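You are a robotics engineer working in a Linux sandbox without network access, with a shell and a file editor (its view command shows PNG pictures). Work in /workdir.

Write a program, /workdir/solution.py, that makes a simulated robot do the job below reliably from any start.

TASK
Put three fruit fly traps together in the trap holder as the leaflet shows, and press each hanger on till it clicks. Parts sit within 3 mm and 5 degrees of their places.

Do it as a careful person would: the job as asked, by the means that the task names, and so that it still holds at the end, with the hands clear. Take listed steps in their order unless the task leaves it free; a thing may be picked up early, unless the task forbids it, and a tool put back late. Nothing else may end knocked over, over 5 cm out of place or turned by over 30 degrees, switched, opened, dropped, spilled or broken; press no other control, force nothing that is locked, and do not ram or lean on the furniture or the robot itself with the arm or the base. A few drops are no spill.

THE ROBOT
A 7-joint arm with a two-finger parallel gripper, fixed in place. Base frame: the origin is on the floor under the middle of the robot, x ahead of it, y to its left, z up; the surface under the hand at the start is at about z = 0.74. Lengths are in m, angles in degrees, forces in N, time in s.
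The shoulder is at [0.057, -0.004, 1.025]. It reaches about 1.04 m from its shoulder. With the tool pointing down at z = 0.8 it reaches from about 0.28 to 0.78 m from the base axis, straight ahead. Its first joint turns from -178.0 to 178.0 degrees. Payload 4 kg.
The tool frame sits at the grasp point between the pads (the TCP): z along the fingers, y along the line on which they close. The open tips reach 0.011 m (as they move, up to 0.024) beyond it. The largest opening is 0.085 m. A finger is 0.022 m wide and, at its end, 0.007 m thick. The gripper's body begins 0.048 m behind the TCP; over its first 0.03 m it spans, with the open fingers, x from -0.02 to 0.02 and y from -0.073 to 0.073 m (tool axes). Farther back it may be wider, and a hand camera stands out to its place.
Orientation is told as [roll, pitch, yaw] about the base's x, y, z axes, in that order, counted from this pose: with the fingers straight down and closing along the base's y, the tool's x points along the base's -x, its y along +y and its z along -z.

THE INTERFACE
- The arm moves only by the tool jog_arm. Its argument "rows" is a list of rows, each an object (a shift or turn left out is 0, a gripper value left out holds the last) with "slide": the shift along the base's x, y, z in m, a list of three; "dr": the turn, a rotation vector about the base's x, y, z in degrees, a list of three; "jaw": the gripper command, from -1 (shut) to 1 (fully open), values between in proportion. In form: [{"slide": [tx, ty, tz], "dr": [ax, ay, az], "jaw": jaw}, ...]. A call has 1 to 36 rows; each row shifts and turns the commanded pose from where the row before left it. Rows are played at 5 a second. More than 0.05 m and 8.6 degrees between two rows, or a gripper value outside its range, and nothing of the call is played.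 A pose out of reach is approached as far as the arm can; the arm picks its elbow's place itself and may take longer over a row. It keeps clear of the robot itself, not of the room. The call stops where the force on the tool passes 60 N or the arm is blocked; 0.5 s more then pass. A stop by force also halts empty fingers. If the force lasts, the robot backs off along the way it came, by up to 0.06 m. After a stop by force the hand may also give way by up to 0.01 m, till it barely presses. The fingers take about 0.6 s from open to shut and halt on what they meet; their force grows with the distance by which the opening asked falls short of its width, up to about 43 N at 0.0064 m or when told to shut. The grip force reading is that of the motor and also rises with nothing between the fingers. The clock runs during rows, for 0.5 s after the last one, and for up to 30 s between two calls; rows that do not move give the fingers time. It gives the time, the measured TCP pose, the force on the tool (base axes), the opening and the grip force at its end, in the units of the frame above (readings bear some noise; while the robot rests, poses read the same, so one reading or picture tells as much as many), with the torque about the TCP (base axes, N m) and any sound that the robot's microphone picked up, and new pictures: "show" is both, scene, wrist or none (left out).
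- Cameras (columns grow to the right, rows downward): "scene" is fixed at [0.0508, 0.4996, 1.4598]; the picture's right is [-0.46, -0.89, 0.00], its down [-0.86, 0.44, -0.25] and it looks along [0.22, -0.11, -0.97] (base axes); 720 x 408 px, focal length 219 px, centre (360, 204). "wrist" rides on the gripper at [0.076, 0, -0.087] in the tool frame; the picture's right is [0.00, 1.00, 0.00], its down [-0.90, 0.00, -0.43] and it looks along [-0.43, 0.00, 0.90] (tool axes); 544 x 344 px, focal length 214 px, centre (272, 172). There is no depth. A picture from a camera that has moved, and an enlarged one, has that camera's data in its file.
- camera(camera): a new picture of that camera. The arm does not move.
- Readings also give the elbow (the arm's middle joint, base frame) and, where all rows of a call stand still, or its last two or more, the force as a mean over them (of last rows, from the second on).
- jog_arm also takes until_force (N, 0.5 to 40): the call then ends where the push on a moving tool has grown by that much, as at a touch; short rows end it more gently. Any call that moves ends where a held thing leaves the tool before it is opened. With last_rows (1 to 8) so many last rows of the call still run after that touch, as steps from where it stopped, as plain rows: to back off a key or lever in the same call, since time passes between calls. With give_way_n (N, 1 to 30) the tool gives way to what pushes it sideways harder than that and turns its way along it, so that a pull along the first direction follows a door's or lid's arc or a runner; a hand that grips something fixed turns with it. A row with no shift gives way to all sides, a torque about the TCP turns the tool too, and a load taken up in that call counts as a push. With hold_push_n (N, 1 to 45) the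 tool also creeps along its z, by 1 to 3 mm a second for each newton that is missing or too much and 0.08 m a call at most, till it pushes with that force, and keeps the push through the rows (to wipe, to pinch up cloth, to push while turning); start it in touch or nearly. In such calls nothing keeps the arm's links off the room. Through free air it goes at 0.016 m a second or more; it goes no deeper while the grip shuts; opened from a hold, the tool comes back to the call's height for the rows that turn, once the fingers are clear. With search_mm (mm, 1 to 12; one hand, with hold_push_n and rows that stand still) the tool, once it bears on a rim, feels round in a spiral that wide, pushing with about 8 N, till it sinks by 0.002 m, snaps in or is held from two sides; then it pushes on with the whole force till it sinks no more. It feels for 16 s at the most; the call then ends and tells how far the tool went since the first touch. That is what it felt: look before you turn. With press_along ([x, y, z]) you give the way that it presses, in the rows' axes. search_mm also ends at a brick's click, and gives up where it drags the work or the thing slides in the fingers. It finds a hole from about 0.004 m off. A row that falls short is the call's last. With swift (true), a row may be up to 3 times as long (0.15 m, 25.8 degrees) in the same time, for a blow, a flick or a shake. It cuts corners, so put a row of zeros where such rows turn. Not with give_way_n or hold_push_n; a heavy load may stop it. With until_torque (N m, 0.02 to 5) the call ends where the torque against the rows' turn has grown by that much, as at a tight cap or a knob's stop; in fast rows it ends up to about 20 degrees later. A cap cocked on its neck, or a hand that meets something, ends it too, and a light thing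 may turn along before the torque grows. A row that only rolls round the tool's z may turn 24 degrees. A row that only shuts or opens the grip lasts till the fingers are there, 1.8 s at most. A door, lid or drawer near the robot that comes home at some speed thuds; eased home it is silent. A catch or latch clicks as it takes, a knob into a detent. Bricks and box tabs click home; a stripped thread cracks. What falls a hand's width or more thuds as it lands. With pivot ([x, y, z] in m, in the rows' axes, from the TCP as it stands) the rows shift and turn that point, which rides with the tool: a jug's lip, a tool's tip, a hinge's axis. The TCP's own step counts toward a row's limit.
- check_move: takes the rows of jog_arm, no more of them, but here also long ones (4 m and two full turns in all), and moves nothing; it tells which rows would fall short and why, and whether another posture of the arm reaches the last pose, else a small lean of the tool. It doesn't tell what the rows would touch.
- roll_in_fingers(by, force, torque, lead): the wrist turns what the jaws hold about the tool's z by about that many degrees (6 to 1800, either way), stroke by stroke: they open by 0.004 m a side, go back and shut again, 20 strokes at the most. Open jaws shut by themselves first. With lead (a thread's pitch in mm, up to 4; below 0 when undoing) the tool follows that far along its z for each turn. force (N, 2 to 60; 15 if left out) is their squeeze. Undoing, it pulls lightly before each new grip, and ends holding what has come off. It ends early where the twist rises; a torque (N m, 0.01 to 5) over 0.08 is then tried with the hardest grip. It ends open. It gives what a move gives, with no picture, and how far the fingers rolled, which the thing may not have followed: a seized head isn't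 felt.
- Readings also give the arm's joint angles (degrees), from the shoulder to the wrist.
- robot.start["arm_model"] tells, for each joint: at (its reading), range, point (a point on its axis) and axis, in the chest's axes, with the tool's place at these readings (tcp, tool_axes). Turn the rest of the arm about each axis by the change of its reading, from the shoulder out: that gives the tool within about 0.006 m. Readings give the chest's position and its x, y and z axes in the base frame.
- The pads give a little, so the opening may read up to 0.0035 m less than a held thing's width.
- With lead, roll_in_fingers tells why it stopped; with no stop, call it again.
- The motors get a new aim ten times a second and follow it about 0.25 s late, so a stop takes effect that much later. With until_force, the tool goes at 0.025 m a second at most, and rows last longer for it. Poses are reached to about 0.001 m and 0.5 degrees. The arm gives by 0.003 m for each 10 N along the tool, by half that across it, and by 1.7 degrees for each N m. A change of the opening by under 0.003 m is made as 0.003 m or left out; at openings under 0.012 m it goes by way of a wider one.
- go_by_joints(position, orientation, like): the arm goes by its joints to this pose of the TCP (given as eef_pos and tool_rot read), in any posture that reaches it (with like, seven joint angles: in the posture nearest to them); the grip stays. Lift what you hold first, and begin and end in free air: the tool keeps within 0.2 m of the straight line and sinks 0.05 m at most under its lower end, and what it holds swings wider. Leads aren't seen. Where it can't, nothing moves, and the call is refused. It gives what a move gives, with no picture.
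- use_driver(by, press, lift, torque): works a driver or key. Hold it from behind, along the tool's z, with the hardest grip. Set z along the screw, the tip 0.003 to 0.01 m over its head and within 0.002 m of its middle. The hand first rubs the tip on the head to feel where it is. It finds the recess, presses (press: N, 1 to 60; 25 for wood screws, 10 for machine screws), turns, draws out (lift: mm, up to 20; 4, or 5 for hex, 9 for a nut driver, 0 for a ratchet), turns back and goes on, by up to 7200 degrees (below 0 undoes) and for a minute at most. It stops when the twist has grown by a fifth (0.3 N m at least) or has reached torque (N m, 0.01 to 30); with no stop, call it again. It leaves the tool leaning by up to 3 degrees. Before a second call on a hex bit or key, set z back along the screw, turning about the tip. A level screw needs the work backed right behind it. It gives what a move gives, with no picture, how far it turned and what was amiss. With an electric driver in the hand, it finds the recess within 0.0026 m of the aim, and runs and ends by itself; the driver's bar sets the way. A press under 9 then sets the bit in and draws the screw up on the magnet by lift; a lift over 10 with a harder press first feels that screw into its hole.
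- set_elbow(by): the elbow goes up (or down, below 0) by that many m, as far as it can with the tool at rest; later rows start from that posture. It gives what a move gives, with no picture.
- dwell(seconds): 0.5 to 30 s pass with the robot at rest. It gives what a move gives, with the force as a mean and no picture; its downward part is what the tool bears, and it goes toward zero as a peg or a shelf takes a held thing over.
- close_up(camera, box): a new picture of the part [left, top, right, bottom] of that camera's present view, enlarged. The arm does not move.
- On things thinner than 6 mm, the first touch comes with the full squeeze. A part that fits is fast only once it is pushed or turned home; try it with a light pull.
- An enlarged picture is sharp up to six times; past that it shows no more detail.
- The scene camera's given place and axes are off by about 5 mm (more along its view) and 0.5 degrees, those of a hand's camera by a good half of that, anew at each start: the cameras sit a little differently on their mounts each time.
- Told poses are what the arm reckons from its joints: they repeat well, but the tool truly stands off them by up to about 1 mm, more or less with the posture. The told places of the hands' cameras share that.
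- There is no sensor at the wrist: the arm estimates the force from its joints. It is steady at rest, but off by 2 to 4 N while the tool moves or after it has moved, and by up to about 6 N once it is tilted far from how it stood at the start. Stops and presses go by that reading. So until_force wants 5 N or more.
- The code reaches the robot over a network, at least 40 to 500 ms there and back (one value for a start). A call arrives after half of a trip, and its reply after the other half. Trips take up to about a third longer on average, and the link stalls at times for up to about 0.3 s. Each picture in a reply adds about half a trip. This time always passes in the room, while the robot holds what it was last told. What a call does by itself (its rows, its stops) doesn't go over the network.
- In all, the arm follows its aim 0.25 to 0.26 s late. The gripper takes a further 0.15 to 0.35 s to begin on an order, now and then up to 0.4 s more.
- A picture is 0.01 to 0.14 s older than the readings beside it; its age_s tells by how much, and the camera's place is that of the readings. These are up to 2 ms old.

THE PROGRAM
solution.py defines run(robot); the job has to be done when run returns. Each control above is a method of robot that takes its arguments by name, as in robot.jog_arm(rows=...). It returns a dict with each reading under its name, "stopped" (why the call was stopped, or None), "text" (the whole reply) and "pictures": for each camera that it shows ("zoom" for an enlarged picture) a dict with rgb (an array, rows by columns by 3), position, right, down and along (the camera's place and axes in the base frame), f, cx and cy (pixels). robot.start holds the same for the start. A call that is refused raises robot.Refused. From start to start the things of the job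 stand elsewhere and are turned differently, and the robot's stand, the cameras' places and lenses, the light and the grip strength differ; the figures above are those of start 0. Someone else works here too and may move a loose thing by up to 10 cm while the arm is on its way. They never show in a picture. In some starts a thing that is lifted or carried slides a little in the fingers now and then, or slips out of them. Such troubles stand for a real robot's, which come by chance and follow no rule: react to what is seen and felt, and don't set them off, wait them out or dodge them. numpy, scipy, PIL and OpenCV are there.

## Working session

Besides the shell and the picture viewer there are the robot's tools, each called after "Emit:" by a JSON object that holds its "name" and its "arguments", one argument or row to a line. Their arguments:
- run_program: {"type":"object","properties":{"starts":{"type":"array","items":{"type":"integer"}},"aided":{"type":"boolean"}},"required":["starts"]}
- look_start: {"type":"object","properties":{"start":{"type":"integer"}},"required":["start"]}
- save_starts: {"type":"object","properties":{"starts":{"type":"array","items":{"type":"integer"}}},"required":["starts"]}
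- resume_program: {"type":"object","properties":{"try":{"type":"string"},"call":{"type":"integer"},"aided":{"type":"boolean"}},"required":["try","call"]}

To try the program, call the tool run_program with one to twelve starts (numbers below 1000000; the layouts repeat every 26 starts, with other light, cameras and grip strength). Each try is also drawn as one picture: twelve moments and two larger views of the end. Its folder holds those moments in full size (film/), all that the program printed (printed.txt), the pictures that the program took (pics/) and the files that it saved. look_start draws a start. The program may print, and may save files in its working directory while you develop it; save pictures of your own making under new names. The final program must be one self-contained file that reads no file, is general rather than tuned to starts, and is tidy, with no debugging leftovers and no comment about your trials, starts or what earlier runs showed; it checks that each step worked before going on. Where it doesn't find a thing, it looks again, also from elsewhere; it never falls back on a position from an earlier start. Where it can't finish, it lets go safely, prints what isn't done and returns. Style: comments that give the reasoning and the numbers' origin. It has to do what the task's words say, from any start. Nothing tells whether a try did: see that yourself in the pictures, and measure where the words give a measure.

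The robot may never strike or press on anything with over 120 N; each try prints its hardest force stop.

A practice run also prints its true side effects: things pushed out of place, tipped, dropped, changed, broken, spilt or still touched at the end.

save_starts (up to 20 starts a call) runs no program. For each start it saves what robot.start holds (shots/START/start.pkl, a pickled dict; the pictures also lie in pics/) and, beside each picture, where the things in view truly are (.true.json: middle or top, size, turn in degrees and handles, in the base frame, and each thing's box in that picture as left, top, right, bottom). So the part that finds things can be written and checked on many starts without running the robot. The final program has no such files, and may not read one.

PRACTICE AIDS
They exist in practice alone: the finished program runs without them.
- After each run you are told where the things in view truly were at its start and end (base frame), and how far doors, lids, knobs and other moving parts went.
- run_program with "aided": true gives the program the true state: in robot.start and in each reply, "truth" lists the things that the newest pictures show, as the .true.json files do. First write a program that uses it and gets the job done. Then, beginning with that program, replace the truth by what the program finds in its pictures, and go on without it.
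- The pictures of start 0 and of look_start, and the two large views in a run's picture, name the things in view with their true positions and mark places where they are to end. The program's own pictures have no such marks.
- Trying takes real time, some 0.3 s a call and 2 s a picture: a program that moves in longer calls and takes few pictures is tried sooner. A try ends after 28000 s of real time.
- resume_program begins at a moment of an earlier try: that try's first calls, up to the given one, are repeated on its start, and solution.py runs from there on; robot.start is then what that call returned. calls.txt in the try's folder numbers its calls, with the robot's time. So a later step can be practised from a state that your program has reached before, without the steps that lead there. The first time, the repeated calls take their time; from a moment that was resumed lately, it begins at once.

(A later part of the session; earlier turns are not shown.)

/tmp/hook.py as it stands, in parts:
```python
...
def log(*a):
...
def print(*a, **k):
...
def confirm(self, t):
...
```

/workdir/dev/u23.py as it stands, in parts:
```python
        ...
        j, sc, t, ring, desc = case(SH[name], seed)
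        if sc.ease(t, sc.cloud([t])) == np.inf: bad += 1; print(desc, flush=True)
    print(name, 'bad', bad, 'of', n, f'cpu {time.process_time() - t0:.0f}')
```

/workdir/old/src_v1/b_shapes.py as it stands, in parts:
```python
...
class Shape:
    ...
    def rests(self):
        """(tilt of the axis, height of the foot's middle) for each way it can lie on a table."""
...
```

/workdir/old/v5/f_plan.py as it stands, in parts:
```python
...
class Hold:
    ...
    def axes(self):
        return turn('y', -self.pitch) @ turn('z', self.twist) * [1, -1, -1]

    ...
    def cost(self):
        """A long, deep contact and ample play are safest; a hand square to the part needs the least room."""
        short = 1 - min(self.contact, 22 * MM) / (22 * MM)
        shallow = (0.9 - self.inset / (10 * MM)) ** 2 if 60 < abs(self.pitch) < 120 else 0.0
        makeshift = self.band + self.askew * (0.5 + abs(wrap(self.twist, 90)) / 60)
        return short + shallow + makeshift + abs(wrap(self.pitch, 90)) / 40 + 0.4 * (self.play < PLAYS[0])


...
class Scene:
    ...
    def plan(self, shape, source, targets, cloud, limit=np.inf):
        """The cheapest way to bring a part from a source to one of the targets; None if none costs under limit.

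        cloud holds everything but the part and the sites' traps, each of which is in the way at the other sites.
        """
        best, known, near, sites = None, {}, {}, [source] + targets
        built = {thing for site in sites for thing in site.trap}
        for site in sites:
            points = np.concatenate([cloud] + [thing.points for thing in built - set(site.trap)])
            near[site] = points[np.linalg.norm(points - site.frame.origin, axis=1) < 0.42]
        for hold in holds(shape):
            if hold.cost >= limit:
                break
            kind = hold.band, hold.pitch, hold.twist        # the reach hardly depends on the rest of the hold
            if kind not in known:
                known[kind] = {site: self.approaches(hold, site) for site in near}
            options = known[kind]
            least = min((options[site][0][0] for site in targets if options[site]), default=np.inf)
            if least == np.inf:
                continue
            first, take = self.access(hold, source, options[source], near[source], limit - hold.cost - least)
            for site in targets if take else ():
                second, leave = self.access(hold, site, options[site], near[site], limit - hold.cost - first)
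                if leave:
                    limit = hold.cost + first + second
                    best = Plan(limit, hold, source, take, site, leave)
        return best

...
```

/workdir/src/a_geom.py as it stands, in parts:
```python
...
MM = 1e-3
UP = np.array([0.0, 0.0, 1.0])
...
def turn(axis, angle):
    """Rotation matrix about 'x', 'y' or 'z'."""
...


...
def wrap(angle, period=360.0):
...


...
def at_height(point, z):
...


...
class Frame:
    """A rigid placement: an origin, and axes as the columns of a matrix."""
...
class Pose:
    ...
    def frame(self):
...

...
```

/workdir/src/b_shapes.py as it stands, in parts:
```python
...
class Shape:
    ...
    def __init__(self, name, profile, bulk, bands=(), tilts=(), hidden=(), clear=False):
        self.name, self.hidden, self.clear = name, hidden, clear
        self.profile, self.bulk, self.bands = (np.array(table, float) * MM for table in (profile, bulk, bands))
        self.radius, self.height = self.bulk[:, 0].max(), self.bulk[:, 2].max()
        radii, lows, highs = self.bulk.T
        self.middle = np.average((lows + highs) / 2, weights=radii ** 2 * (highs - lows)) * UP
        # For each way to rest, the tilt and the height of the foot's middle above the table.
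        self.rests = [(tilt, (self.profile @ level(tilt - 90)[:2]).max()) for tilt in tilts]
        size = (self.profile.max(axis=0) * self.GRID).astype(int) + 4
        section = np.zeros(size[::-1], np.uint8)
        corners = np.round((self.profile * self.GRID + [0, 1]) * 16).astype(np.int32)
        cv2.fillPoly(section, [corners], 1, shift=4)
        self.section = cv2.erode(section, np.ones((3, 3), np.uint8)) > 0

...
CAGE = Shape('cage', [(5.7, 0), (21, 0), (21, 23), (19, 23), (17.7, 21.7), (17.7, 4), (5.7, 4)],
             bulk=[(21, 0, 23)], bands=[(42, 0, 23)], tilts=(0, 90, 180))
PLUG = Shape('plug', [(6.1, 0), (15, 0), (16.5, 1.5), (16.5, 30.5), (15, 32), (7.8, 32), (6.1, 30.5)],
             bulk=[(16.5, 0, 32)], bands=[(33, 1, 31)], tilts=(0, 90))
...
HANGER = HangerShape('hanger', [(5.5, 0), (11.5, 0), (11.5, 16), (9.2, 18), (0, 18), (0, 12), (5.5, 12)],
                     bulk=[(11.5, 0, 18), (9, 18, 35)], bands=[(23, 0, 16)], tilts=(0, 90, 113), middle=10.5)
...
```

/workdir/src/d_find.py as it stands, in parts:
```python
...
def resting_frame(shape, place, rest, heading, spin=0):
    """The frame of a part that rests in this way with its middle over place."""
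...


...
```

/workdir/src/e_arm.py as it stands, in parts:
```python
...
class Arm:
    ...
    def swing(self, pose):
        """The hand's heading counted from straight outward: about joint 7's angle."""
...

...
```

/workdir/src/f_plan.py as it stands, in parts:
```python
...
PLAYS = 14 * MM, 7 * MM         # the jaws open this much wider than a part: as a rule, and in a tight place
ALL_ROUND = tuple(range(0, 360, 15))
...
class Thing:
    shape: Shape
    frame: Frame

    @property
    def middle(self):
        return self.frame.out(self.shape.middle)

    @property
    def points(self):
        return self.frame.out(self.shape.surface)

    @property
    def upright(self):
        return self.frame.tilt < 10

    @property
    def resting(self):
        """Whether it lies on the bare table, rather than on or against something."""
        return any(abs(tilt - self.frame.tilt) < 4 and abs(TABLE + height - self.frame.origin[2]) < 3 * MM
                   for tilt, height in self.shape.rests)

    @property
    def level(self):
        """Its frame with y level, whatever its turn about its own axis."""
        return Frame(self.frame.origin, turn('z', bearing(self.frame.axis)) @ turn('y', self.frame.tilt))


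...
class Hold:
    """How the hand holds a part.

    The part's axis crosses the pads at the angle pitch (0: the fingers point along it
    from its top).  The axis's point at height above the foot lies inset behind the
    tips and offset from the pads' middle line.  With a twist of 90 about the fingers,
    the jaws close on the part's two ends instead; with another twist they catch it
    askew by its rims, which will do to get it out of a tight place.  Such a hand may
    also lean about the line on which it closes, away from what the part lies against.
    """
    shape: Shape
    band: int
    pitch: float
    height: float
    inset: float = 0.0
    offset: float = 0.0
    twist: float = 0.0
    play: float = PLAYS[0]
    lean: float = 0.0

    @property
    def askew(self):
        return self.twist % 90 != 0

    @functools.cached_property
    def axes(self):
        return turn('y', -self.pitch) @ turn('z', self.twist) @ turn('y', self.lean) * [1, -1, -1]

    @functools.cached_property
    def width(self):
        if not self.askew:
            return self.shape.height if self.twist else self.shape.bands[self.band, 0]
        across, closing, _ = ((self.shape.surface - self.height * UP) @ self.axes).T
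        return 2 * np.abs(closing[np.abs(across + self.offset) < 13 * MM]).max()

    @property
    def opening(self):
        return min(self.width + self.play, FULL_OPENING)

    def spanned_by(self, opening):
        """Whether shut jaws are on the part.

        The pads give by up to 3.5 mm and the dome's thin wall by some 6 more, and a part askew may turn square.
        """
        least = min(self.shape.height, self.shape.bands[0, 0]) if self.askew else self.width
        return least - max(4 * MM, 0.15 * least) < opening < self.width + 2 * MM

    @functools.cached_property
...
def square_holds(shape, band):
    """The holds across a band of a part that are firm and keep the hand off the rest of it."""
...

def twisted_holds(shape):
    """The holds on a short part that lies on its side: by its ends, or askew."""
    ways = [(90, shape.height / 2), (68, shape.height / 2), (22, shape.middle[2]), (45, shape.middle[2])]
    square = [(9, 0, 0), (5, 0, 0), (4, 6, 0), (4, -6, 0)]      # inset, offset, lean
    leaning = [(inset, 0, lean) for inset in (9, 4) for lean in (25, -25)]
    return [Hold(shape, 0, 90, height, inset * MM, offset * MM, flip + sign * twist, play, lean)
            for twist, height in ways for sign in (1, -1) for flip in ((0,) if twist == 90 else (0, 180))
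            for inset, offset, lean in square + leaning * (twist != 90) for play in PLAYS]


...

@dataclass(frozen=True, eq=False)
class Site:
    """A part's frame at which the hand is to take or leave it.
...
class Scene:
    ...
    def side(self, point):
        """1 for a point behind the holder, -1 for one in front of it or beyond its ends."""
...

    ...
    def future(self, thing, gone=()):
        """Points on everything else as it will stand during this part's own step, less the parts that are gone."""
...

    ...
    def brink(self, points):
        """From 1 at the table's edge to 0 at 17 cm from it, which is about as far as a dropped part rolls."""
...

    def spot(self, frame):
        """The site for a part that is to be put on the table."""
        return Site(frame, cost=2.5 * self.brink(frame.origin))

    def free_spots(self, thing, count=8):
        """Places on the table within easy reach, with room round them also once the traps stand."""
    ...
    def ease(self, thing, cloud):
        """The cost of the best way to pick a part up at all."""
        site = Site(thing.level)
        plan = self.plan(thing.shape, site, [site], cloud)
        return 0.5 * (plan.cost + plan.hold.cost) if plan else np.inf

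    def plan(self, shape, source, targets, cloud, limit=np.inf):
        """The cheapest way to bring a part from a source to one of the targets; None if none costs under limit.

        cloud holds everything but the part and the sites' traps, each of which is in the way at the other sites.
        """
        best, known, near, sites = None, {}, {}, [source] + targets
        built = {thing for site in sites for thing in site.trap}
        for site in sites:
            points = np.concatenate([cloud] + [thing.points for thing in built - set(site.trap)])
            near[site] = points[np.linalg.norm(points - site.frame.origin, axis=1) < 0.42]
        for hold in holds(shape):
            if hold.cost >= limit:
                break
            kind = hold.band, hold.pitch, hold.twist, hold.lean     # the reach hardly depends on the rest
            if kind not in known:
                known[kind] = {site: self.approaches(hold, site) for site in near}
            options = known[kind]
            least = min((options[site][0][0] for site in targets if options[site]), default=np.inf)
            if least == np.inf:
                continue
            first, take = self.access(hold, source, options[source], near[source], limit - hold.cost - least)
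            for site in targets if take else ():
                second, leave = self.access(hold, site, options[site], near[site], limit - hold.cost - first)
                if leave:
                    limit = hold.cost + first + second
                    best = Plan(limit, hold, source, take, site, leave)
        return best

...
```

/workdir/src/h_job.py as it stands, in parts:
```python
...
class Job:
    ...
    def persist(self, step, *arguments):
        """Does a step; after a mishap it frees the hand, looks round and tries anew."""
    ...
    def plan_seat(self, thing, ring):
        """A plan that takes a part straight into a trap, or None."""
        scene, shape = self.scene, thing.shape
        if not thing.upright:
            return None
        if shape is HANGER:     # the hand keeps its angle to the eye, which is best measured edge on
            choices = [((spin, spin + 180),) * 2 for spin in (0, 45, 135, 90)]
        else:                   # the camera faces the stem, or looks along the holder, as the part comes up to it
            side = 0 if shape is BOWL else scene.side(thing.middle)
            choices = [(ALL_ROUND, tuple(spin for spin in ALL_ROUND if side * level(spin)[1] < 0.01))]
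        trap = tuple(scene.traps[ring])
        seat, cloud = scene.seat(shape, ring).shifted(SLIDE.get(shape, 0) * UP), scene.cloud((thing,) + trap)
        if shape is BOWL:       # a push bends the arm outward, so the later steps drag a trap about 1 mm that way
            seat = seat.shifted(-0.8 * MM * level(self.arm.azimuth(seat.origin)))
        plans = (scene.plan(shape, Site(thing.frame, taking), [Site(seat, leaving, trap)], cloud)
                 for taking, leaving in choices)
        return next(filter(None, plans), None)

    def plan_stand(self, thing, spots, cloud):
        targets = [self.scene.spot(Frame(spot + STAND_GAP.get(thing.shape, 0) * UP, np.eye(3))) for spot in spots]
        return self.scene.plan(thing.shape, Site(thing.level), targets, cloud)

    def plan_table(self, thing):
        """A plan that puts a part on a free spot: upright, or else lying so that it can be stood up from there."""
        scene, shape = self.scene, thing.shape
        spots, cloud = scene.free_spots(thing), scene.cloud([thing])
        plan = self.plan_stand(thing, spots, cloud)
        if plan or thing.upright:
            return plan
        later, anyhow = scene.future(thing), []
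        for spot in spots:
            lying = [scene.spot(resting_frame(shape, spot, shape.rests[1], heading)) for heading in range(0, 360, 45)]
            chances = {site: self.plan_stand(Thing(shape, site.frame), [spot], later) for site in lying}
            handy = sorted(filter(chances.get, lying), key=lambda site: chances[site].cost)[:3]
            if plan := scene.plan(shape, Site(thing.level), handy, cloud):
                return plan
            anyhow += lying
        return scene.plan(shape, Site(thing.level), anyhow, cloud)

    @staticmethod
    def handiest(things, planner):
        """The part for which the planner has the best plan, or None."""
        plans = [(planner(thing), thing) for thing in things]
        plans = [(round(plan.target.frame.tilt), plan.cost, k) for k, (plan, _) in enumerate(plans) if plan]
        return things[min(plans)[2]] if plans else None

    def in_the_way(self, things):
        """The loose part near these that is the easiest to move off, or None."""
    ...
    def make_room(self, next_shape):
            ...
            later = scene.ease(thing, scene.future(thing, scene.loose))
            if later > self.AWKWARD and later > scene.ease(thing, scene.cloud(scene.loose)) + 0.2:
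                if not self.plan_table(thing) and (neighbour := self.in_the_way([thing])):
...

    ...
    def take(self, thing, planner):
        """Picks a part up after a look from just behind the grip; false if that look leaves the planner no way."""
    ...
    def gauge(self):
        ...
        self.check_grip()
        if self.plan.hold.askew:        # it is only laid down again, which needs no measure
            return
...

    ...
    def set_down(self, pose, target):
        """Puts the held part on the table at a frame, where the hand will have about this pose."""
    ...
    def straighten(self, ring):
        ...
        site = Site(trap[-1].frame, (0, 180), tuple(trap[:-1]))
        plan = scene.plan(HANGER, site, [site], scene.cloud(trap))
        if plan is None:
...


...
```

```bash
cd /workdir && cp old/v5/f_plan.py src/f_plan.py && python - <<'EOF'
p = 'src/f_plan.py'; s = open(p).read()
def rep(a, b):
    global s
    assert s.count(a) == 1, (s.count(a), a)
    s = s.replace(a, b)
rep("""    the jaws close on the part's two ends instead; with another twist they catch it
    askew by its rims, which will do to get it out of a tight place.
""", """    the jaws close on the part's two ends instead.  Last, the hand may lean about the
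    line on which it closes.
""")
rep("""    play: float = PLAYS[0]

    @property
    def askew(self):
        return self.twist % 90 != 0
""", """    play: float = PLAYS[0]
    lean: float = 0.0
""")
rep("""turn('z', self.twist) * [1, -1, -1]""", """turn('z', self.twist) @ turn('y', self.lean) * [1, -1, -1]""")
rep("""    @functools.cached_property
    def width(self):
        if not self.askew:
            return self.shape.height if self.twist else self.shape.bands[self.band, 0]
        across, closing, _ = ((self.shape.surface - self.height * UP) @ self.axes).T
        return 2 * np.abs(closing[np.abs(across + self.offset) < 13 * MM]).max()
""", """    @property
    def width(self):
        return self.shape.height if self.twist else self.shape.bands[self.band, 0]

    @property
    def least_width(self):
        return self.width
""")
rep('''        """Whether shut jaws are on the part.

        The pads give by up to 3.5 mm and the dome's thin wall by some 6 more, and a part askew may turn square.
        """
        least = min(self.shape.height, self.shape.bands[0, 0]) if self.askew else self.width
        return least - max(4 * MM, 0.15 * least) < opening < self.width + 2 * MM
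''', '''        """Whether shut jaws are on the part.  The pads give by up to 3.5 mm and the dome's thin wall by some 6 more."""
        return min(self.least_width - 4 * MM, 0.85 * self.least_width) < opening < self.width + 2 * MM
''')
rep("""        makeshift = self.band + self.askew * (0.5 + abs(wrap(self.twist, 90)) / 60)
        return short + shallow + makeshift + abs(wrap(self.pitch, 90)) / 40 + 0.4 * (self.play < PLAYS[0])
""", '''        return short + shallow + self.band + abs(wrap(self.pitch, 90)) / 40 + 0.4 * (self.play < PLAYS[0])


class Snatch(Hold):
    """A hold by the part's rims or with the pads' edges, which only serves to get it out of a tight place."""

    @functools.cached_property
    def width(self):
        across, closing, _ = ((self.shape.surface - self.height * UP) @ self.axes).T
        return 2 * np.abs(closing[np.abs(across + self.offset) < 13 * MM]).max()

    @property
    def least_width(self):
        """The part may turn square as the jaws close."""
        return min(self.shape.height, self.shape.bands[0, 0])

    @functools.cached_property
    def cost(self):
        askew = abs(wrap(self.twist, 90)) * abs(math.sin(math.radians(self.pitch)))
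        return ((askew + abs(self.lean)) / 60 + (abs(self.offset) - self.inset) / (10 * MM) + 1
                + 0.4 * (self.play < PLAYS[0]))
''')
a, b = s.index("def twisted_holds"), s.index("@dataclass(frozen=True, eq=False)\nclass Site")
s = s[:a] + '''def end_holds(shape):
    """The holds on the two ends of a part that lies on its side."""
    return [Hold(shape, 0, 90, shape.height / 2, inset * MM, offset * MM, twist, play)
            for twist in (90, -90) for inset, offset in ((9, 0), (5, 0), (4, 6), (4, -6)) for play in PLAYS]


@functools.lru_cache(maxsize=None)
def holds(shape):
    """All firm holds on a part, best first."""
    every = end_holds(shape) if shape.short else []
    for band in range(len(shape.bands)):
        every += square_holds(shape, band)
    return sorted(every, key=lambda hold: hold.cost)


@functools.lru_cache(maxsize=8)
def snatches(shape, tilt):
    """The ways to catch a short part at this tilt round its middle, with the jaws closing along the table."""
    ways = itertools.product((8 * MM, 3 * MM), (0, 7 * MM, -7 * MM), range(0, 360, 15), PLAYS, range(-36, 37, 12))
    every = [Snatch(shape, 0, tilt, shape.middle[2], *way) for way in ways] if shape.short else []
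    return sorted(every, key=lambda hold: hold.cost)


''' + s[b:]
rep('''    def plan(self, shape, source, targets, cloud, limit=np.inf):
        """The cheapest way to bring a part from a source to one of the targets; None if none costs under limit.

        cloud holds everything but the part and the sites' traps, each of which is in the way at the other sites.
        """
        best, known, near, sites = None, {}, {}, [source] + targets
''', '''    def plan(self, choice, source, targets, cloud):
        """The cheapest way to bring a part from a source to one of the targets by one of a choice of holds, or None.

        cloud holds everything but the part and the sites' traps, each of which is in the way at the other sites.
        """
        best, limit, known, near, sites = None, np.inf, {}, {}, [source] + targets
''')
rep("for hold in holds(shape):\n            if hold.cost >= limit", "for hold in choice:\n            if hold.cost >= limit")
rep("kind = hold.band, hold.pitch, hold.twist        # the reach hardly depends on the rest of the hold", "kind = hold.band, hold.pitch, hold.twist, hold.lean     # the reach hardly depends on the rest")
rep("self.plan(thing.shape, site, [site], cloud)", "self.plan(holds(thing.shape), site, [site], cloud)")
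rep('''The cost of the best way to pick a part up at all.''', '''The cost of the best way to pick a part up firmly.''')
rep('''    def spot(self, frame):
        """The site for a part that is to be put on the table."""
        return Site(frame, cost=2.5 * self.brink(frame.origin))''', '''    def spot(self, frame, spins=ALL_ROUND):
        """The site for a part that is to be put on the table."""
        return Site(frame, spins, cost=2.5 * self.brink(frame.origin))''')
open(p, 'w').write(s)

p = 'src/b_shapes.py'; s = open(p).read()
rep("""        radii, lows, highs = self.bulk.T
""", """        self.short = self.height < 0.07         # it fits between the jaws lengthwise
        radii, lows, highs = self.bulk.T
""")
open(p, 'w').write(s)

p = 'src/h_job.py'; s = open(p).read()
rep("scene.plan(shape, Site(thing.frame, taking)", "scene.plan(holds(shape), Site(thing.frame, taking)")
rep("self.scene.plan(thing.shape, Site(thing.level), targets, cloud)", "self.scene.plan(holds(thing.shape), Site(thing.level), targets, cloud)")
rep("scene.plan(HANGER, site", "scene.plan(holds(HANGER), site")
a, b = s.index("    def plan_table"), s.index("    @staticmethod\n    def handiest")
s = s[:a] + '''    def plan_lay(self, thing, spots, cloud):
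        """A plan that leaves a part lying on one of the spots, if possible so that it can be stood up from there."""
        scene, shape = self.scene, thing.shape
        later, anyhow = scene.future(thing), []
        for spot in spots:
            lying = [scene.spot(resting_frame(shape, spot, shape.rests[1], heading)) for heading in range(0, 360, 45)]
            chances = {site: self.plan_stand(Thing(shape, site.frame), [spot], later) for site in lying}
            handy = sorted(filter(chances.get, lying), key=lambda site: chances[site].cost)[:3]
            if plan := scene.plan(holds(shape), Site(thing.level), handy, cloud):
                return plan
            anyhow += lying
        return scene.plan(holds(shape), Site(thing.level), anyhow, cloud)

    def plan_snatch(self, thing, spots, cloud):
        """A plan that brings a part to one of the spots just as it lies."""
        start = thing.level
        moved = [Frame(at_height(spot, start.origin[2]), turn('z', angle) @ start.axes)
                 for spot in spots[:4] for angle in (0, 90, 180, 270)]
        return self.scene.plan(snatches(thing.shape, round(start.tilt)), Site(start, (0,)),
                               [self.scene.spot(frame, (0,)) for frame in moved], cloud)

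    def plan_table(self, thing):
        """A plan that puts a part on a free spot: upright if it can be, and else as well as it can be."""
        spots, cloud = self.scene.free_spots(thing), self.scene.cloud([thing])
        planners = [self.plan_stand] + [self.plan_lay] * (not thing.upright) + [self.plan_snatch]
        return next(filter(None, (planner(thing, spots, cloud) for planner in planners)), None)

''' + s[b:]
rep("if self.plan.hold.askew:        # it is only laid down again, which needs no measure", "if isinstance(self.plan.hold, Snatch):      # it is only put down again, which needs no measure")
rep("if later > self.AWKWARD and later > scene.ease", "if later > self.AWKWARD and later >= scene.ease")
open(p, 'w').write(s)
EOF
grep -n "def resting_frame" -A8 src/*.py; grep -n "def turn" -A4 src/a_geom.py; grep -n "def peaks" -A14 src/d_find.py; ./build.sh; cd dev
python - <<'EOF'
s = open('u23.py').read()
s = s.replace("if sc.ease(t, sc.cloud([t])) == np.inf: bad += 1; print(desc, flush=True)", """if sc.ease(t, sc.cloud([t])) == np.inf:
            t1 = time.process_time(); p = j.plan_snatch(t, sc.free_spots(t), sc.cloud([t])); bad += not p; h = p and p.hold
            print(desc, p and f'c{p.cost:.2f} tw{h.twist} l{h.lean} i{h.inset * 1e3:.0f} o{h.offset * 1e3:.0f} pl{h.play * 1e3:.0f} w{h.width * 1e3:.0f} take(sw{j.arm.swing(p.take):.0f} l{p.take.lean:.0f} r{p.take.roll:.0f})', f'cpu{time.process_time() - t1:.1f}', flush=True)""")
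open('u23.py', 'w').write(s)
EOF
export OMP_NUM_THREADS=1; timeout 500 python u23.py hanger 60
```

```text
src/d_find.py:182:def resting_frame(shape, place, rest, heading, spin=0):
src/d_find.py-183-    """The frame of a part that rests in this way with its middle over place."""
src/d_find.py-184-    tilt, height = rest
src/d_find.py-185-    axes = turn('z', heading) @ turn('y', tilt) @ turn('z', spin)
src/d_find.py-186-    return Frame(at_height(place - axes @ shape.middle, TABLE + height), axes)
src/d_find.py-187-
src/d_find.py-188-
src/d_find.py-189-def agreement(view, shape, frame, colour):
src/d_find.py-190-    """How well the part's silhouette covers its colour in the picture (0 to 1)."""
46:def turn(axis, angle):
47-    """Rotation matrix about 'x', 'y' or 'z'."""
48-    i, j = {'x': (1, 2), 'y': (2, 0), 'z': (0, 1)}[axis]
49-    matrix, cos, sin = np.eye(3), math.cos(math.radians(angle)), math.sin(math.radians(angle))
50-    matrix[i, i], matrix[i, j], matrix[j, i], matrix[j, j] = cos, -sin, sin, cos
--
112:    def turned(self, rotation, pivot):
113-        return Frame(pivot + rotation @ (self.origin - pivot), rotation @ self.axes)
114-
115-    def spun(self, angle):
116-        """Turned about its own z."""
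157:def peaks(image, grid, spacing, least, most):
158-    """The strongest places of a plan view, at least spacing apart."""
159-    image, places = image.copy(), []
160-    while len(places) < most and image.max() > least:
161-        place = grid.reshape(-1, 3)[image.argmax()]
162-        image[np.linalg.norm(grid - place, axis=2) < spacing] = -1
163-        places.append(place)
164-    return places
165-
166-
167-def likely_places(views, colours, shape, holder, allowed):
168-    """Where the pictures show a patch of the part's colour and size, strongest first."""
169-    cell = 0.003
170-    grid = plan_grid(holder, TABLE + min(shape.height / 2, 0.035), cell)
171-    image = plan_view(views, colours, grid)[0] * allowed(grid)
0 ring1 at[-15.6  -6. ] tilt0 hd90 r0.43 None cpu3.2
1 ring1 at[-12.1   6.9] tilt113 hd157 r0.64 c2.80 tw285 l12 i8 o0 pl14 w45 take(sw-22 l-12 r0) cpu4.1
9 ring2 at[3.5 7.1] tilt90 hd-57 r0.62 c2.47 tw150 l0 i3 o0 pl14 w31 take(sw2 l-0 r0) cpu4.0
10 ring2 at[11.2 -6.3] tilt90 hd-130 r0.54 c2.93 tw210 l-36 i3 o0 pl14 w32 take(sw-3 l36 r0) cpu4.7
11 ring0 at[3.5 5.9] tilt0 hd45 r0.66 None cpu4.6
17 ring2 at[ 2.  -6.1] tilt90 hd167 r0.43 None cpu8.0
20 ring0 at[-12.9  -6.3] tilt90 hd-123 r0.42 c2.85 tw210 l-24 i3 o0 pl14 w31 take(sw-7 l24 r0) cpu4.3
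22 ring1 at[-14.   -6.4] tilt90 hd-150 r0.57 c2.51 tw240 l-36 i3 o0 pl14 w45 take(sw-19 l36 r0) cpu3.2
25 ring0 at[-9.6  6.4] tilt90 hd46 r0.65 c3.11 tw30 l0 i3 o-7 pl14 w33 take(sw-31 l0 r0) cpu4.9
26 ring1 at[-14.7  -6.3] tilt90 hd23 r0.42 c2.68 tw75 l-24 i3 o0 pl14 w48 take(sw1 l24 r0) cpu3.2
27 ring2 at[-12.9  -6.2] tilt90 hd20 r0.55 c2.49 tw75 l-36 i3 o0 pl14 w48 take(sw-8 l36 r0) cpu3.5
30 ring0 at[-13.9   6.6] tilt90 hd-33 r0.69 None cpu3.7
35 ring1 at[14.8  6.3] tilt113 hd80 r0.67 None cpu4.1
41 ring2 at[-12.7   6.8] tilt113 hd-9 r0.69 c3.04 tw105 l0 i3 o-7 pl14 w45 take(sw-9 l-0 r0) cpu4.2
46 ring2 at[-7.7 -6.2] tilt90 hd21 r0.52 c2.57 tw75 l-36 i3 o0 pl14 w48 take(sw-13 l36 r0) cpu5.8
51 ring2 at[-8.3  6.5] tilt90 hd-32 r0.63 c2.88 tw120 l0 i3 o-7 pl14 w36 take(sw-13 l0 r0) cpu6.0
56 ring2 at[16.3 -6.3] tilt90 hd-119 r0.50 c2.19 tw240 l-24 i3 o0 pl14 w45 take(sw45 l24 r0) cpu2.4
57 ring2 at[11.6  6. ] tilt90 hd-173 r0.68 None cpu4.2
hanger bad 6 of 60 cpu 292
```

```bash
cd /workdir && ls dev; cat devbuild.sh build.sh; ls -t dev | head -8; sed -n '312,322p;432,440p' runs/031_start141/calls.txt; head -c 1500 runs/030_start37/log.txt
```

```text
D0.pkl
D10.pkl
D2.pkl
D3.pkl
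D5.pkl
D6.pkl
D8.pkl
cal1.py
cal2.py
cal3.py
draw.py
hand.py
hook.py
kin.py
kin2.py
layouts.pkl
lib.py
log.txt
meas.py
mount1.npy
t1.py
t2.py
t3.py
t4.py
t5.py
t6.py
t7.py
t_collect.py
t_dome.py
t_flip.py
t_flip2.py
t_grip.py
t_mast.py
t_press.py
t_push.py
t_watch.py
u1.py
u10.py
u11.py
u12.py
u13.py
u14.py
u15.py
u16.py
u2.py
u20.py
u21.py
u22.py
u23.py
u3.py
u4.py
u5.py
u6.py
u7.py
u8.py
u9.py
#!/bin/bash
# usage: devbuild.sh p_drop p_hard p_skew
cd /workdir; sed "s/DEV_SETTINGS/${1:-0}, ${2:-0}, ${3:-0}/" dev/hook.py > /tmp/hook.py; ./build.sh /tmp/hook.py
#!/bin/bash
# usage: build.sh [tail file]   concatenates the sources into solution.py
cd /workdir; cat src/[a-y]_*.py ${1:-} > solution.py; python3 -c "import ast;ast.parse(open('solution.py').read())"
u23.py
u22.py
u21.py
u20.py
kin.py
hook.py
t_flip2.py
u16.py
312 605.5 s check_move
313 610.3 s jog_arm
314 610.4 s close_up
315 613.0 s check_move
316 614.4 s jog_arm
317 614.4 s close_up
318 646.8 s jog_arm
319 647.0 s check_move
320 651.8 s jog_arm
321 651.8 s close_up
322 657.9 s jog_arm
432 952.4 s jog_arm
433 954.0 s jog_arm
434 956.0 s jog_arm
435 957.7 s jog_arm
436 957.8 s close_up
437 958.1 s close_up
438 988.2 s check_move
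439 992.8 s jog_arm
440 994.1 s set_elbowhead: cannot open 'runs/030_start37/log.txt' for reading: No such file or directory
```

```bash
cd /workdir && sed -i 's/ways = itertools.product((8 \* MM, 3 \* MM), (0, 7 \* MM, -7 \* MM), range(0, 360, 15), PLAYS, range(-36, 37, 12))/ways = itertools.product((8 * MM, 3 * MM, 0), (0, 7 * MM, -7 * MM), range(0, 360, 15), PLAYS, range(-36, 37, 12))/' src/f_plan.py && cat > dev/t_snatch.py <<'EOF'

CASES = [(285, 12, 8, 0), (150, 0, 3, 0), (210, -36, 3, 0), (240, -36, 3, 0), (30, 0, 3, -7), (75, -24, 3, 0), (75, -36, 3, 0), (105, 0, 3, -7), (120, 0, 3, -7), (45, 24, 0, 7), (60, 12, 0, -7), (15, 36, 0, 0)]
def do(self):
    global snatches
    self.persist(self.eyes.explore); rng = DBG['rng']; every = snatches; self.PATIENCE = 50; self.TRIES = 1
    def one(shape):
        global snatches
        for _ in range(12):
            things = [t for t in self.scene.loose if t.shape is shape]; t = things[rng.integers(len(things))]
            tw, le, ins, off = CASES[rng.integers(len(CASES))]
            snatches = lambda s, tilt: [h for h in every(s, tilt) if (h.twist, h.lean, round(h.inset * 1e3), round(h.offset * 1e3)) in [((sg * tw + fl) % 360, k * le, ins, k * off) for sg in (1, -1) for fl in (0, 180) for k in (1, -1)]]
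            planner = lambda t: self.plan_snatch(t, self.scene.free_spots(t), self.scene.cloud([t]))
            if planner(t): break
        log('SNATCH', shape.name, f'tilt {t.frame.tilt:.0f}', tw, le, ins, off)
        if self.take(t, planner):
            log(f'   held o{self.arm.opening * 1e3:.1f} w{self.plan.hold.width * 1e3:.1f}')
            self.set_down(self.plan.leave, self.plan.target.frame)
            ok = self.eyes.confirm(self.scene.loose[-1]); log('   DOWN', ok)
    for shape in (HANGER, HANGER, PLUG, HANGER, HANGER, CAGE, HANGER, HANGER): self.persist(one, shape)
Job.do = do
EOF
sed "s/DEV_SETTINGS/0, 0, 0/" dev/hook.py | cat - dev/t_snatch.py > /tmp/hook.py; ./build.sh /tmp/hook.py; echo ok
```

```text
ok
```

Emit:
{"name": "run_program", "arguments": {
  "starts": [1,3,8],
  "aided": true
}}

```text
start 1: the program ran to its end; ended at 422 s after 181 calls; force stops 0; side effects: none; picture: runs/032_start1/film.png
truly, at the start (base frame, m): trap bowl middle [0.301, 0.789, 0.804], turned 61.0 degrees; lure cage middle [0.378, 0.202, 0.751], turned 149.0 degrees; lure plug middle [0.291, 0.424, 0.756], turned -44.0 degrees; trap dome middle [0.699, 0.285, 0.779], turned -76.0 degrees; trap bowl middle [0.313, 0.573, 0.804], turned 175.0 degrees; lure cage middle [0.32, 0.245, 0.751], turned -135.0 degrees; lure plug middle [0.304, 0.356, 0.756], turned 15.0 degrees; trap dome middle [0.752, 0.024, 0.779], turned -14.0 degrees; trap bowl middle [0.127, 0.497, 0.804], turned -111.0 degrees; lure cage middle [0.604, 0.456, 0.751], turned -93.0 degrees; lure plug middle [0.489, 0.131, 0.756], turned -127.0 degrees; trap dome middle [0.603, 0.065, 0.779], turned 52.0 degrees; trap hanger middle [0.494, 0.277, 0.751], turned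 -28.0 degrees; trap hanger middle [0.544, 0.204, 0.751], turned -153.0 degrees; trap hanger middle [0.37, 0.305, 0.751], turned -153.0 degrees
truly, at the end (base frame, m): trap bowl middle [0.301, 0.789, 0.804], turned 61.0 degrees; lure cage middle [0.378, 0.202, 0.751], turned 149.0 degrees; lure plug middle [0.291, 0.424, 0.756], turned -44.0 degrees; trap dome middle [0.699, 0.285, 0.779], turned -76.0 degrees; trap bowl middle [0.313, 0.573, 0.804], turned 175.0 degrees; lure cage middle [0.32, 0.245, 0.751], turned -135.0 degrees; lure plug middle [0.247, 0.487, 0.756], turned 15.0 degrees; trap dome middle [0.752, 0.024, 0.779], turned -14.0 degrees; trap bowl middle [0.127, 0.497, 0.804], turned -111.0 degrees; lure cage middle [0.531, 0.205, 0.751], turned -93.0 degrees; lure plug middle [0.489, 0.131, 0.756], turned -127.0 degrees; trap dome middle [0.603, 0.065, 0.779], turned 52.0 degrees; trap hanger middle [0.473, 0.268, 0.752], turned -114.0 degrees; trap hanger middle [0.615, 0.188, 0.752], turned 113.0 degrees; trap hanger middle [0.175, 0.618, 0.752], turned 36.0 degrees

start 3: the program ran to its end; ended at 367 s after 170 calls; force stops 0; side effects: none; picture: runs/032_start3/film.png
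truly, at the start (base frame, m): trap bowl middle [0.063, 0.651, 0.804], turned -174.0 degrees; lure cage middle [0.382, 0.451, 0.751], turned 144.0 degrees; lure plug middle [0.269, 0.544, 0.756], turned 58.0 degrees; trap dome middle [0.495, 0.317, 0.779], turned -32.0 degrees; trap bowl middle [0.219, 0.838, 0.804], turned -140.0 degrees; lure cage middle [0.361, 0.282, 0.751], turned 79.0 degrees; lure plug middle [0.227, 0.482, 0.756], turned -108.0 degrees; trap dome middle [0.699, 0.314, 0.779], turned 89.0 degrees; trap bowl middle [0.312, 0.736, 0.804], turned -40.0 degrees; lure cage middle [0.249, 0.395, 0.751], turned 148.0 degrees; lure plug middle [0.107, 0.534, 0.756], turned 162.0 degrees; trap dome middle [0.58, 0.147, 0.779], turned -135.0 degrees; trap hanger middle [0.535, 0.536, 0.751], turned 174.0 degrees; trap hanger middle [0.439, 0.407, 0.751], turned -30.0 degrees; trap hanger middle [0.611, 0.404, 0.751], turned 167.0 degrees
truly, at the end (base frame, m): trap bowl middle [0.063, 0.651, 0.804], turned -174.0 degrees; lure cage middle [0.382, 0.451, 0.751], turned 144.0 degrees; lure plug middle [0.269, 0.544, 0.756], turned 58.0 degrees; trap dome middle [0.495, 0.317, 0.779], turned -32.0 degrees; trap bowl middle [0.219, 0.838, 0.804], turned -140.0 degrees; lure cage middle [0.361, 0.282, 0.751], turned 79.0 degrees; lure plug middle [0.227, 0.482, 0.756], turned -108.0 degrees; trap dome middle [0.699, 0.314, 0.779], turned 89.0 degrees; trap bowl middle [0.312, 0.736, 0.804], turned -40.0 degrees; lure cage middle [0.693, 0.056, 0.751], turned 58.0 degrees; lure plug middle [0.325, 0.509, 0.756], turned 162.0 degrees; trap dome middle [0.58, 0.147, 0.779], turned -135.0 degrees; trap hanger middle [0.608, 0.272, 0.752], turned 60.0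 degrees; trap hanger middle [0.439, 0.407, 0.751], turned -30.0 degrees; trap hanger middle [0.209, 0.607, 0.752], turned -19.0 degrees

start 8: the program ran to its end; ended at 398 s after 186 calls; force stops 0; side effects: none; picture: runs/032_start8/film.png
truly, at the start (base frame, m): trap bowl middle [0.277, 0.777, 0.804], turned -156.0 degrees; lure cage middle [0.147, 0.402, 0.751], turned 140.0 degrees; lure plug middle [0.214, 0.38, 0.756], turned 132.0 degrees; trap dome middle [0.591, 0.345, 0.779], turned -41.0 degrees; trap bowl middle [-0.056, 0.713, 0.804], turned -26.0 degrees; lure cage middle [0.345, 0.281, 0.751], turned 139.0 degrees; lure plug middle [0.205, 0.662, 0.756], turned 107.0 degrees; trap dome middle [0.573, 0.046, 0.779], turned 99.0 degrees; trap bowl middle [0.032, 0.591, 0.804], turned 52.0 degrees; lure cage middle [0.374, 0.172, 0.751], turned 125.0 degrees; lure plug middle [0.158, 0.569, 0.756], turned -81.0 degrees; trap dome middle [0.519, 0.191, 0.779], turned 163.0 degrees; trap hanger middle [0.474, 0.454, 0.751], turned -153.0 degrees; trap hanger middle [0.488, 0.486, 0.751], turned -82.0 degrees; trap hanger middle [0.194, 0.458, 0.751], turned 10.0 degrees
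truly, at the end (base frame, m): trap bowl middle [0.277, 0.777, 0.804], turned -156.0 degrees; lure cage middle [0.147, 0.402, 0.751], turned 140.0 degrees; lure plug middle [0.214, 0.38, 0.756], turned 132.0 degrees; trap dome middle [0.591, 0.345, 0.779], turned -41.0 degrees; trap bowl middle [-0.056, 0.713, 0.804], turned -26.0 degrees; lure cage middle [0.622, 0.241, 0.751], turned 139.0 degrees; lure plug middle [0.664, 0.171, 0.756], turned 16.0 degrees; trap dome middle [0.573, 0.046, 0.779], turned 99.0 degrees; trap bowl middle [0.032, 0.591, 0.804], turned 52.0 degrees; lure cage middle [0.374, 0.172, 0.751], turned 125.0 degrees; lure plug middle [0.158, 0.569, 0.756], turned -81.0 degrees; trap dome middle [0.519, 0.191, 0.779], turned 163.0 degrees; trap hanger middle [0.288, 0.362, 0.752], turned 121.0 degrees; trap hanger middle [0.488, 0.486, 0.751], turned -82.0 degrees; trap hanger middle [0.195, 0.482, 0.752], turned -7.0 degrees
```

```bash
cd /workdir && for s in 1 3 8; do echo == $s; grep "SNATCH\|held\|DOWN\|PRINT\|stop=\|confirm\|Trace\|Error" runs/032_start$s/log.txt | grep -v "confirm.*moved\[[- ]*0\." | cut -c1-150; done
```

```text
== 1
[46] SNATCH hanger tilt 90 240 -36 3 0
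[85]    held o34.8 w45.0
[96]   confirm hanger True moved[1.9 3.  0.1] err[ 0.4 -0.  -0.6] tilt 90.4/90 yaw -63.8/113.0
[96]    DOWN True
[96] SNATCH hanger tilt 90 120 0 3 -7
[126] PRINT Looking again, since the jaws did not close on the hanger as they should.
[181] SNATCH plug tilt 0 240 -36 3 0
[211]    held o31.6 w33.0
[223]    DOWN True
[223] SNATCH hanger tilt 90 150 0 3 0
[246]    held o27.5 w31.1
[262]   confirm hanger True moved[ 1.3 -1.3  0. ] err[ 0.  -0.2 -0.5] tilt 90.0/90 yaw -41.3/-42.0
[262]    DOWN True
[262] SNATCH hanger tilt 90 15 36 0 0
[288]    held o22.4 w27.7
[307]    DOWN True
[307] SNATCH cage tilt 0 120 0 3 -7
[333]    held o41.7 w41.6
[345]    DOWN True
[345] SNATCH hanger tilt 90 60 12 0 -7
[367]    held o34.8 w45.0
[378]   confirm hanger True moved[-3.1 -1.  -0.1] err[-0.3 -0.  -0.5] tilt 89.5/90 yaw 65.6/-114.0
[378]    DOWN True
[378] SNATCH hanger tilt 90 150 0 3 0
[403]    held o27.5 w31.1
[413]   confirm hanger True moved[ 2.6  2.9 -0.1] err[ 0.4  0.2 -0.5] tilt 89.5/90 yaw 37.3/36.0
[413]    DOWN True
[422] PRINT Trap 1 is not done: it lacks its bowl, cage, plug, dome, hanger.
== 3
[72] SNATCH hanger tilt 90 15 36 0 0
[94]    held o22.8 w27.7
[108]   confirm hanger True moved[ 3.   0.9 -0.2] err[-1.1 -0.3 -0.7] tilt 89.7/90 yaw 162.8/-19.0
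[108]    DOWN True
[108] SNATCH hanger tilt 90 240 -36 3 0
[128]    held o34.7 w45.0
[146]   confirm hanger True moved[ 2.5 -2.1 -0.2] err[-0.4  0.3 -0.5] tilt 89.8/90 yaw 88.7/-93.0
[146]    DOWN True
[146] SNATCH plug tilt 0 75 -24 3 0
[167]    held o32.9 w31.9
[178]    DOWN True
[178] SNATCH hanger tilt 90 75 -24 3 0
[225]    held o36.1 w48.4
[242]   confirm hanger True moved[-7.4  0.4  0.1] err[0.3 0.9 0.4] tilt 90.3/90 yaw -97.6/84.0
[242]    DOWN True
[242] SNATCH hanger tilt 90 45 24 0 7
[263]    held o27.6 w40.3
[273]    DOWN True
[273] SNATCH cage tilt 0 75 -24 3 0
[284]   confirm cage True moved[ 1.1 -1.3  0.3] err[-0.8  0.2  0.8] tilt 0.0/0
[294]    held o41.2 w41.6
[309]    DOWN True
[309] SNATCH hanger tilt 89 75 -36 3 0
[330]    held o35.7 w48.4
[338]   confirm hanger True moved[-5.1  1.2  0.4] err[-0.6  0.6 -0.6] tilt 90.4/90 yaw -102.6/79.0
[338]    DOWN True
[338] SNATCH hanger tilt 90 120 0 3 -7
[363] PRINT Looking again, since the jaws did not close on the hanger as they should.
[367] PRINT Trap 1 is not done: it lacks its bowl, cage, plug, dome, hanger.
== 8
[39] SNATCH hanger tilt 90 75 -36 3 0
[79]    held o35.6 w48.4
[88]   confirm hanger True moved[-4.4  0.9 -0.1] err[-0.  -0.4 -0.7] tilt 90.4/90 yaw -87.8/95.0
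[88]    DOWN True
[88] SNATCH hanger tilt 90 60 12 0 -7
[118] PRINT Looking again, since the jaws did not close on the hanger as they should.
[172] SNATCH plug tilt 0 45 24 0 7
[181]   confirm plug True moved[ 1.2 -1.1  0. ] err[ 0.3 -0.4 -0. ] tilt 0.0/0
[191]    held o32.8 w31.9
[208]    DOWN True
[208] SNATCH hanger tilt 90 210 -36 3 0
[230]    held o27.6 w31.5
[239]    DOWN True
[239] SNATCH hanger tilt 90 150 0 3 0
[263]    held o27.6 w31.1
[274]   confirm hanger True moved[-2.4  2.7 -0. ] err[-0.6 -0.4 -0.6] tilt 90.1/90 yaw -60.8/118.0
[274]    DOWN True
[274] SNATCH cage tilt 0 120 0 3 -7
[293]    held o41.6 w41.6
[304]    DOWN True
[304] SNATCH hanger tilt 90 75 -36 3 0
[327]    held o35.9 w48.4
[336]   confirm hanger True moved[ 6.4  3.  -0. ] err[-0.5  0.2 -0.5] tilt 90.0/90 yaw 120.5/121.0
[336]    DOWN True
[336] SNATCH hanger tilt 90 240 -36 3 0
[356]    held o22.9 w45.0
[365]   confirm hanger True moved[  9.1 -17.2  -1.2] err[-0.6 -0.6 -0.6] tilt 89.9/90 yaw 172.3/-7.0
[365]    DOWN True
[398] PRINT Trap 1 is not done: it lacks its bowl, cage, plug, dome, hanger.
```

```bash
cd /workdir && python - <<'EOF'
p = 'src/f_plan.py'; s = open(p).read()
a = "        return 2 * np.abs(closing[np.abs(across + self.offset) < 13 * MM]).max()\n"
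assert a in s
s = s.replace(a, "        return 2 * np.abs(closing[np.abs(across + self.offset) < 13 * MM]).max() + MM     # for between the points\n")
open(p, 'w').write(s)
EOF
./build.sh; awk 'length > 120 {print FILENAME": "FNR}' solution.py; mkdir -p /tmp/kin && cp solution.py /tmp/kin/; cd dev; export OMP_NUM_THREADS=1 SOL=/tmp/kin; (timeout 540 python kin.py 300 14 0 > /tmp/k1.txt 2>&1 & timeout 540 python kin2.py 196 40 > /tmp/k2.txt 2>&1; wait); cut -c1-170 /tmp/k1.txt; grep -c OK /tmp/k2.txt; grep -v " OK" /tmp/k2.txt; grep "^201" /tmp/k2.txt
```

```text
300 OK grips 20 mishaps 0 maxcost 3.0 t596 cpu53 strain0.76 edges [23, 26, 18, 19, 17]  
301 OK grips 21 mishaps 0 maxcost 1.7 t619 cpu62 strain0.69 edges [18, 17, 17, 17, 18, 23]  
302 OK grips 20 mishaps 0 maxcost 2.0 t591 cpu51 strain0.54 edges [17, 17, 23, 22, 17]  
303 OK grips 20 mishaps 0 maxcost 1.9 t592 cpu45 strain0.80 edges [22, 17, 17, 32, 19]  
304 OK grips 20 mishaps 0 maxcost 1.7 t590 cpu38 strain0.93 edges [17, 28, 17, 22, 17]  
305 OK grips 19 mishaps 0 maxcost 1.7 t562 cpu35 strain0.47 edges [17, 17, 27, 21]  
306 OK grips 19 mishaps 0 maxcost 1.6 t563 cpu31 strain1.01 edges [15, 17, 17, 17]  
307 OK grips 20 mishaps 0 maxcost 1.7 t590 cpu31 strain0.79 edges [17, 28, 17, 17, 17]  
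308 OK grips 20 mishaps 0 maxcost 3.1 t593 cpu35 strain0.95 edges [17, 18, 17, 20, 17]  
309 OK grips 20 mishaps 0 maxcost 1.6 t593 cpu37 strain1.00 edges [17, 23, 19, 28, 19]  
310 OK grips 19 mishaps 0 maxcost 1.9 t577 cpu31 strain0.84 edges [17, 17, 22, 17]  
311 OK grips 21 mishaps 0 maxcost 1.6 t613 cpu65 strain0.88 edges [17, 17, 17, 17, 28, 17]  
40
201 OK hanger ring2 at[11.7 -5.9] tilt90 hd36 r0.51 grips 4 mishaps 0 maxcost 2.7 cpu136 
```

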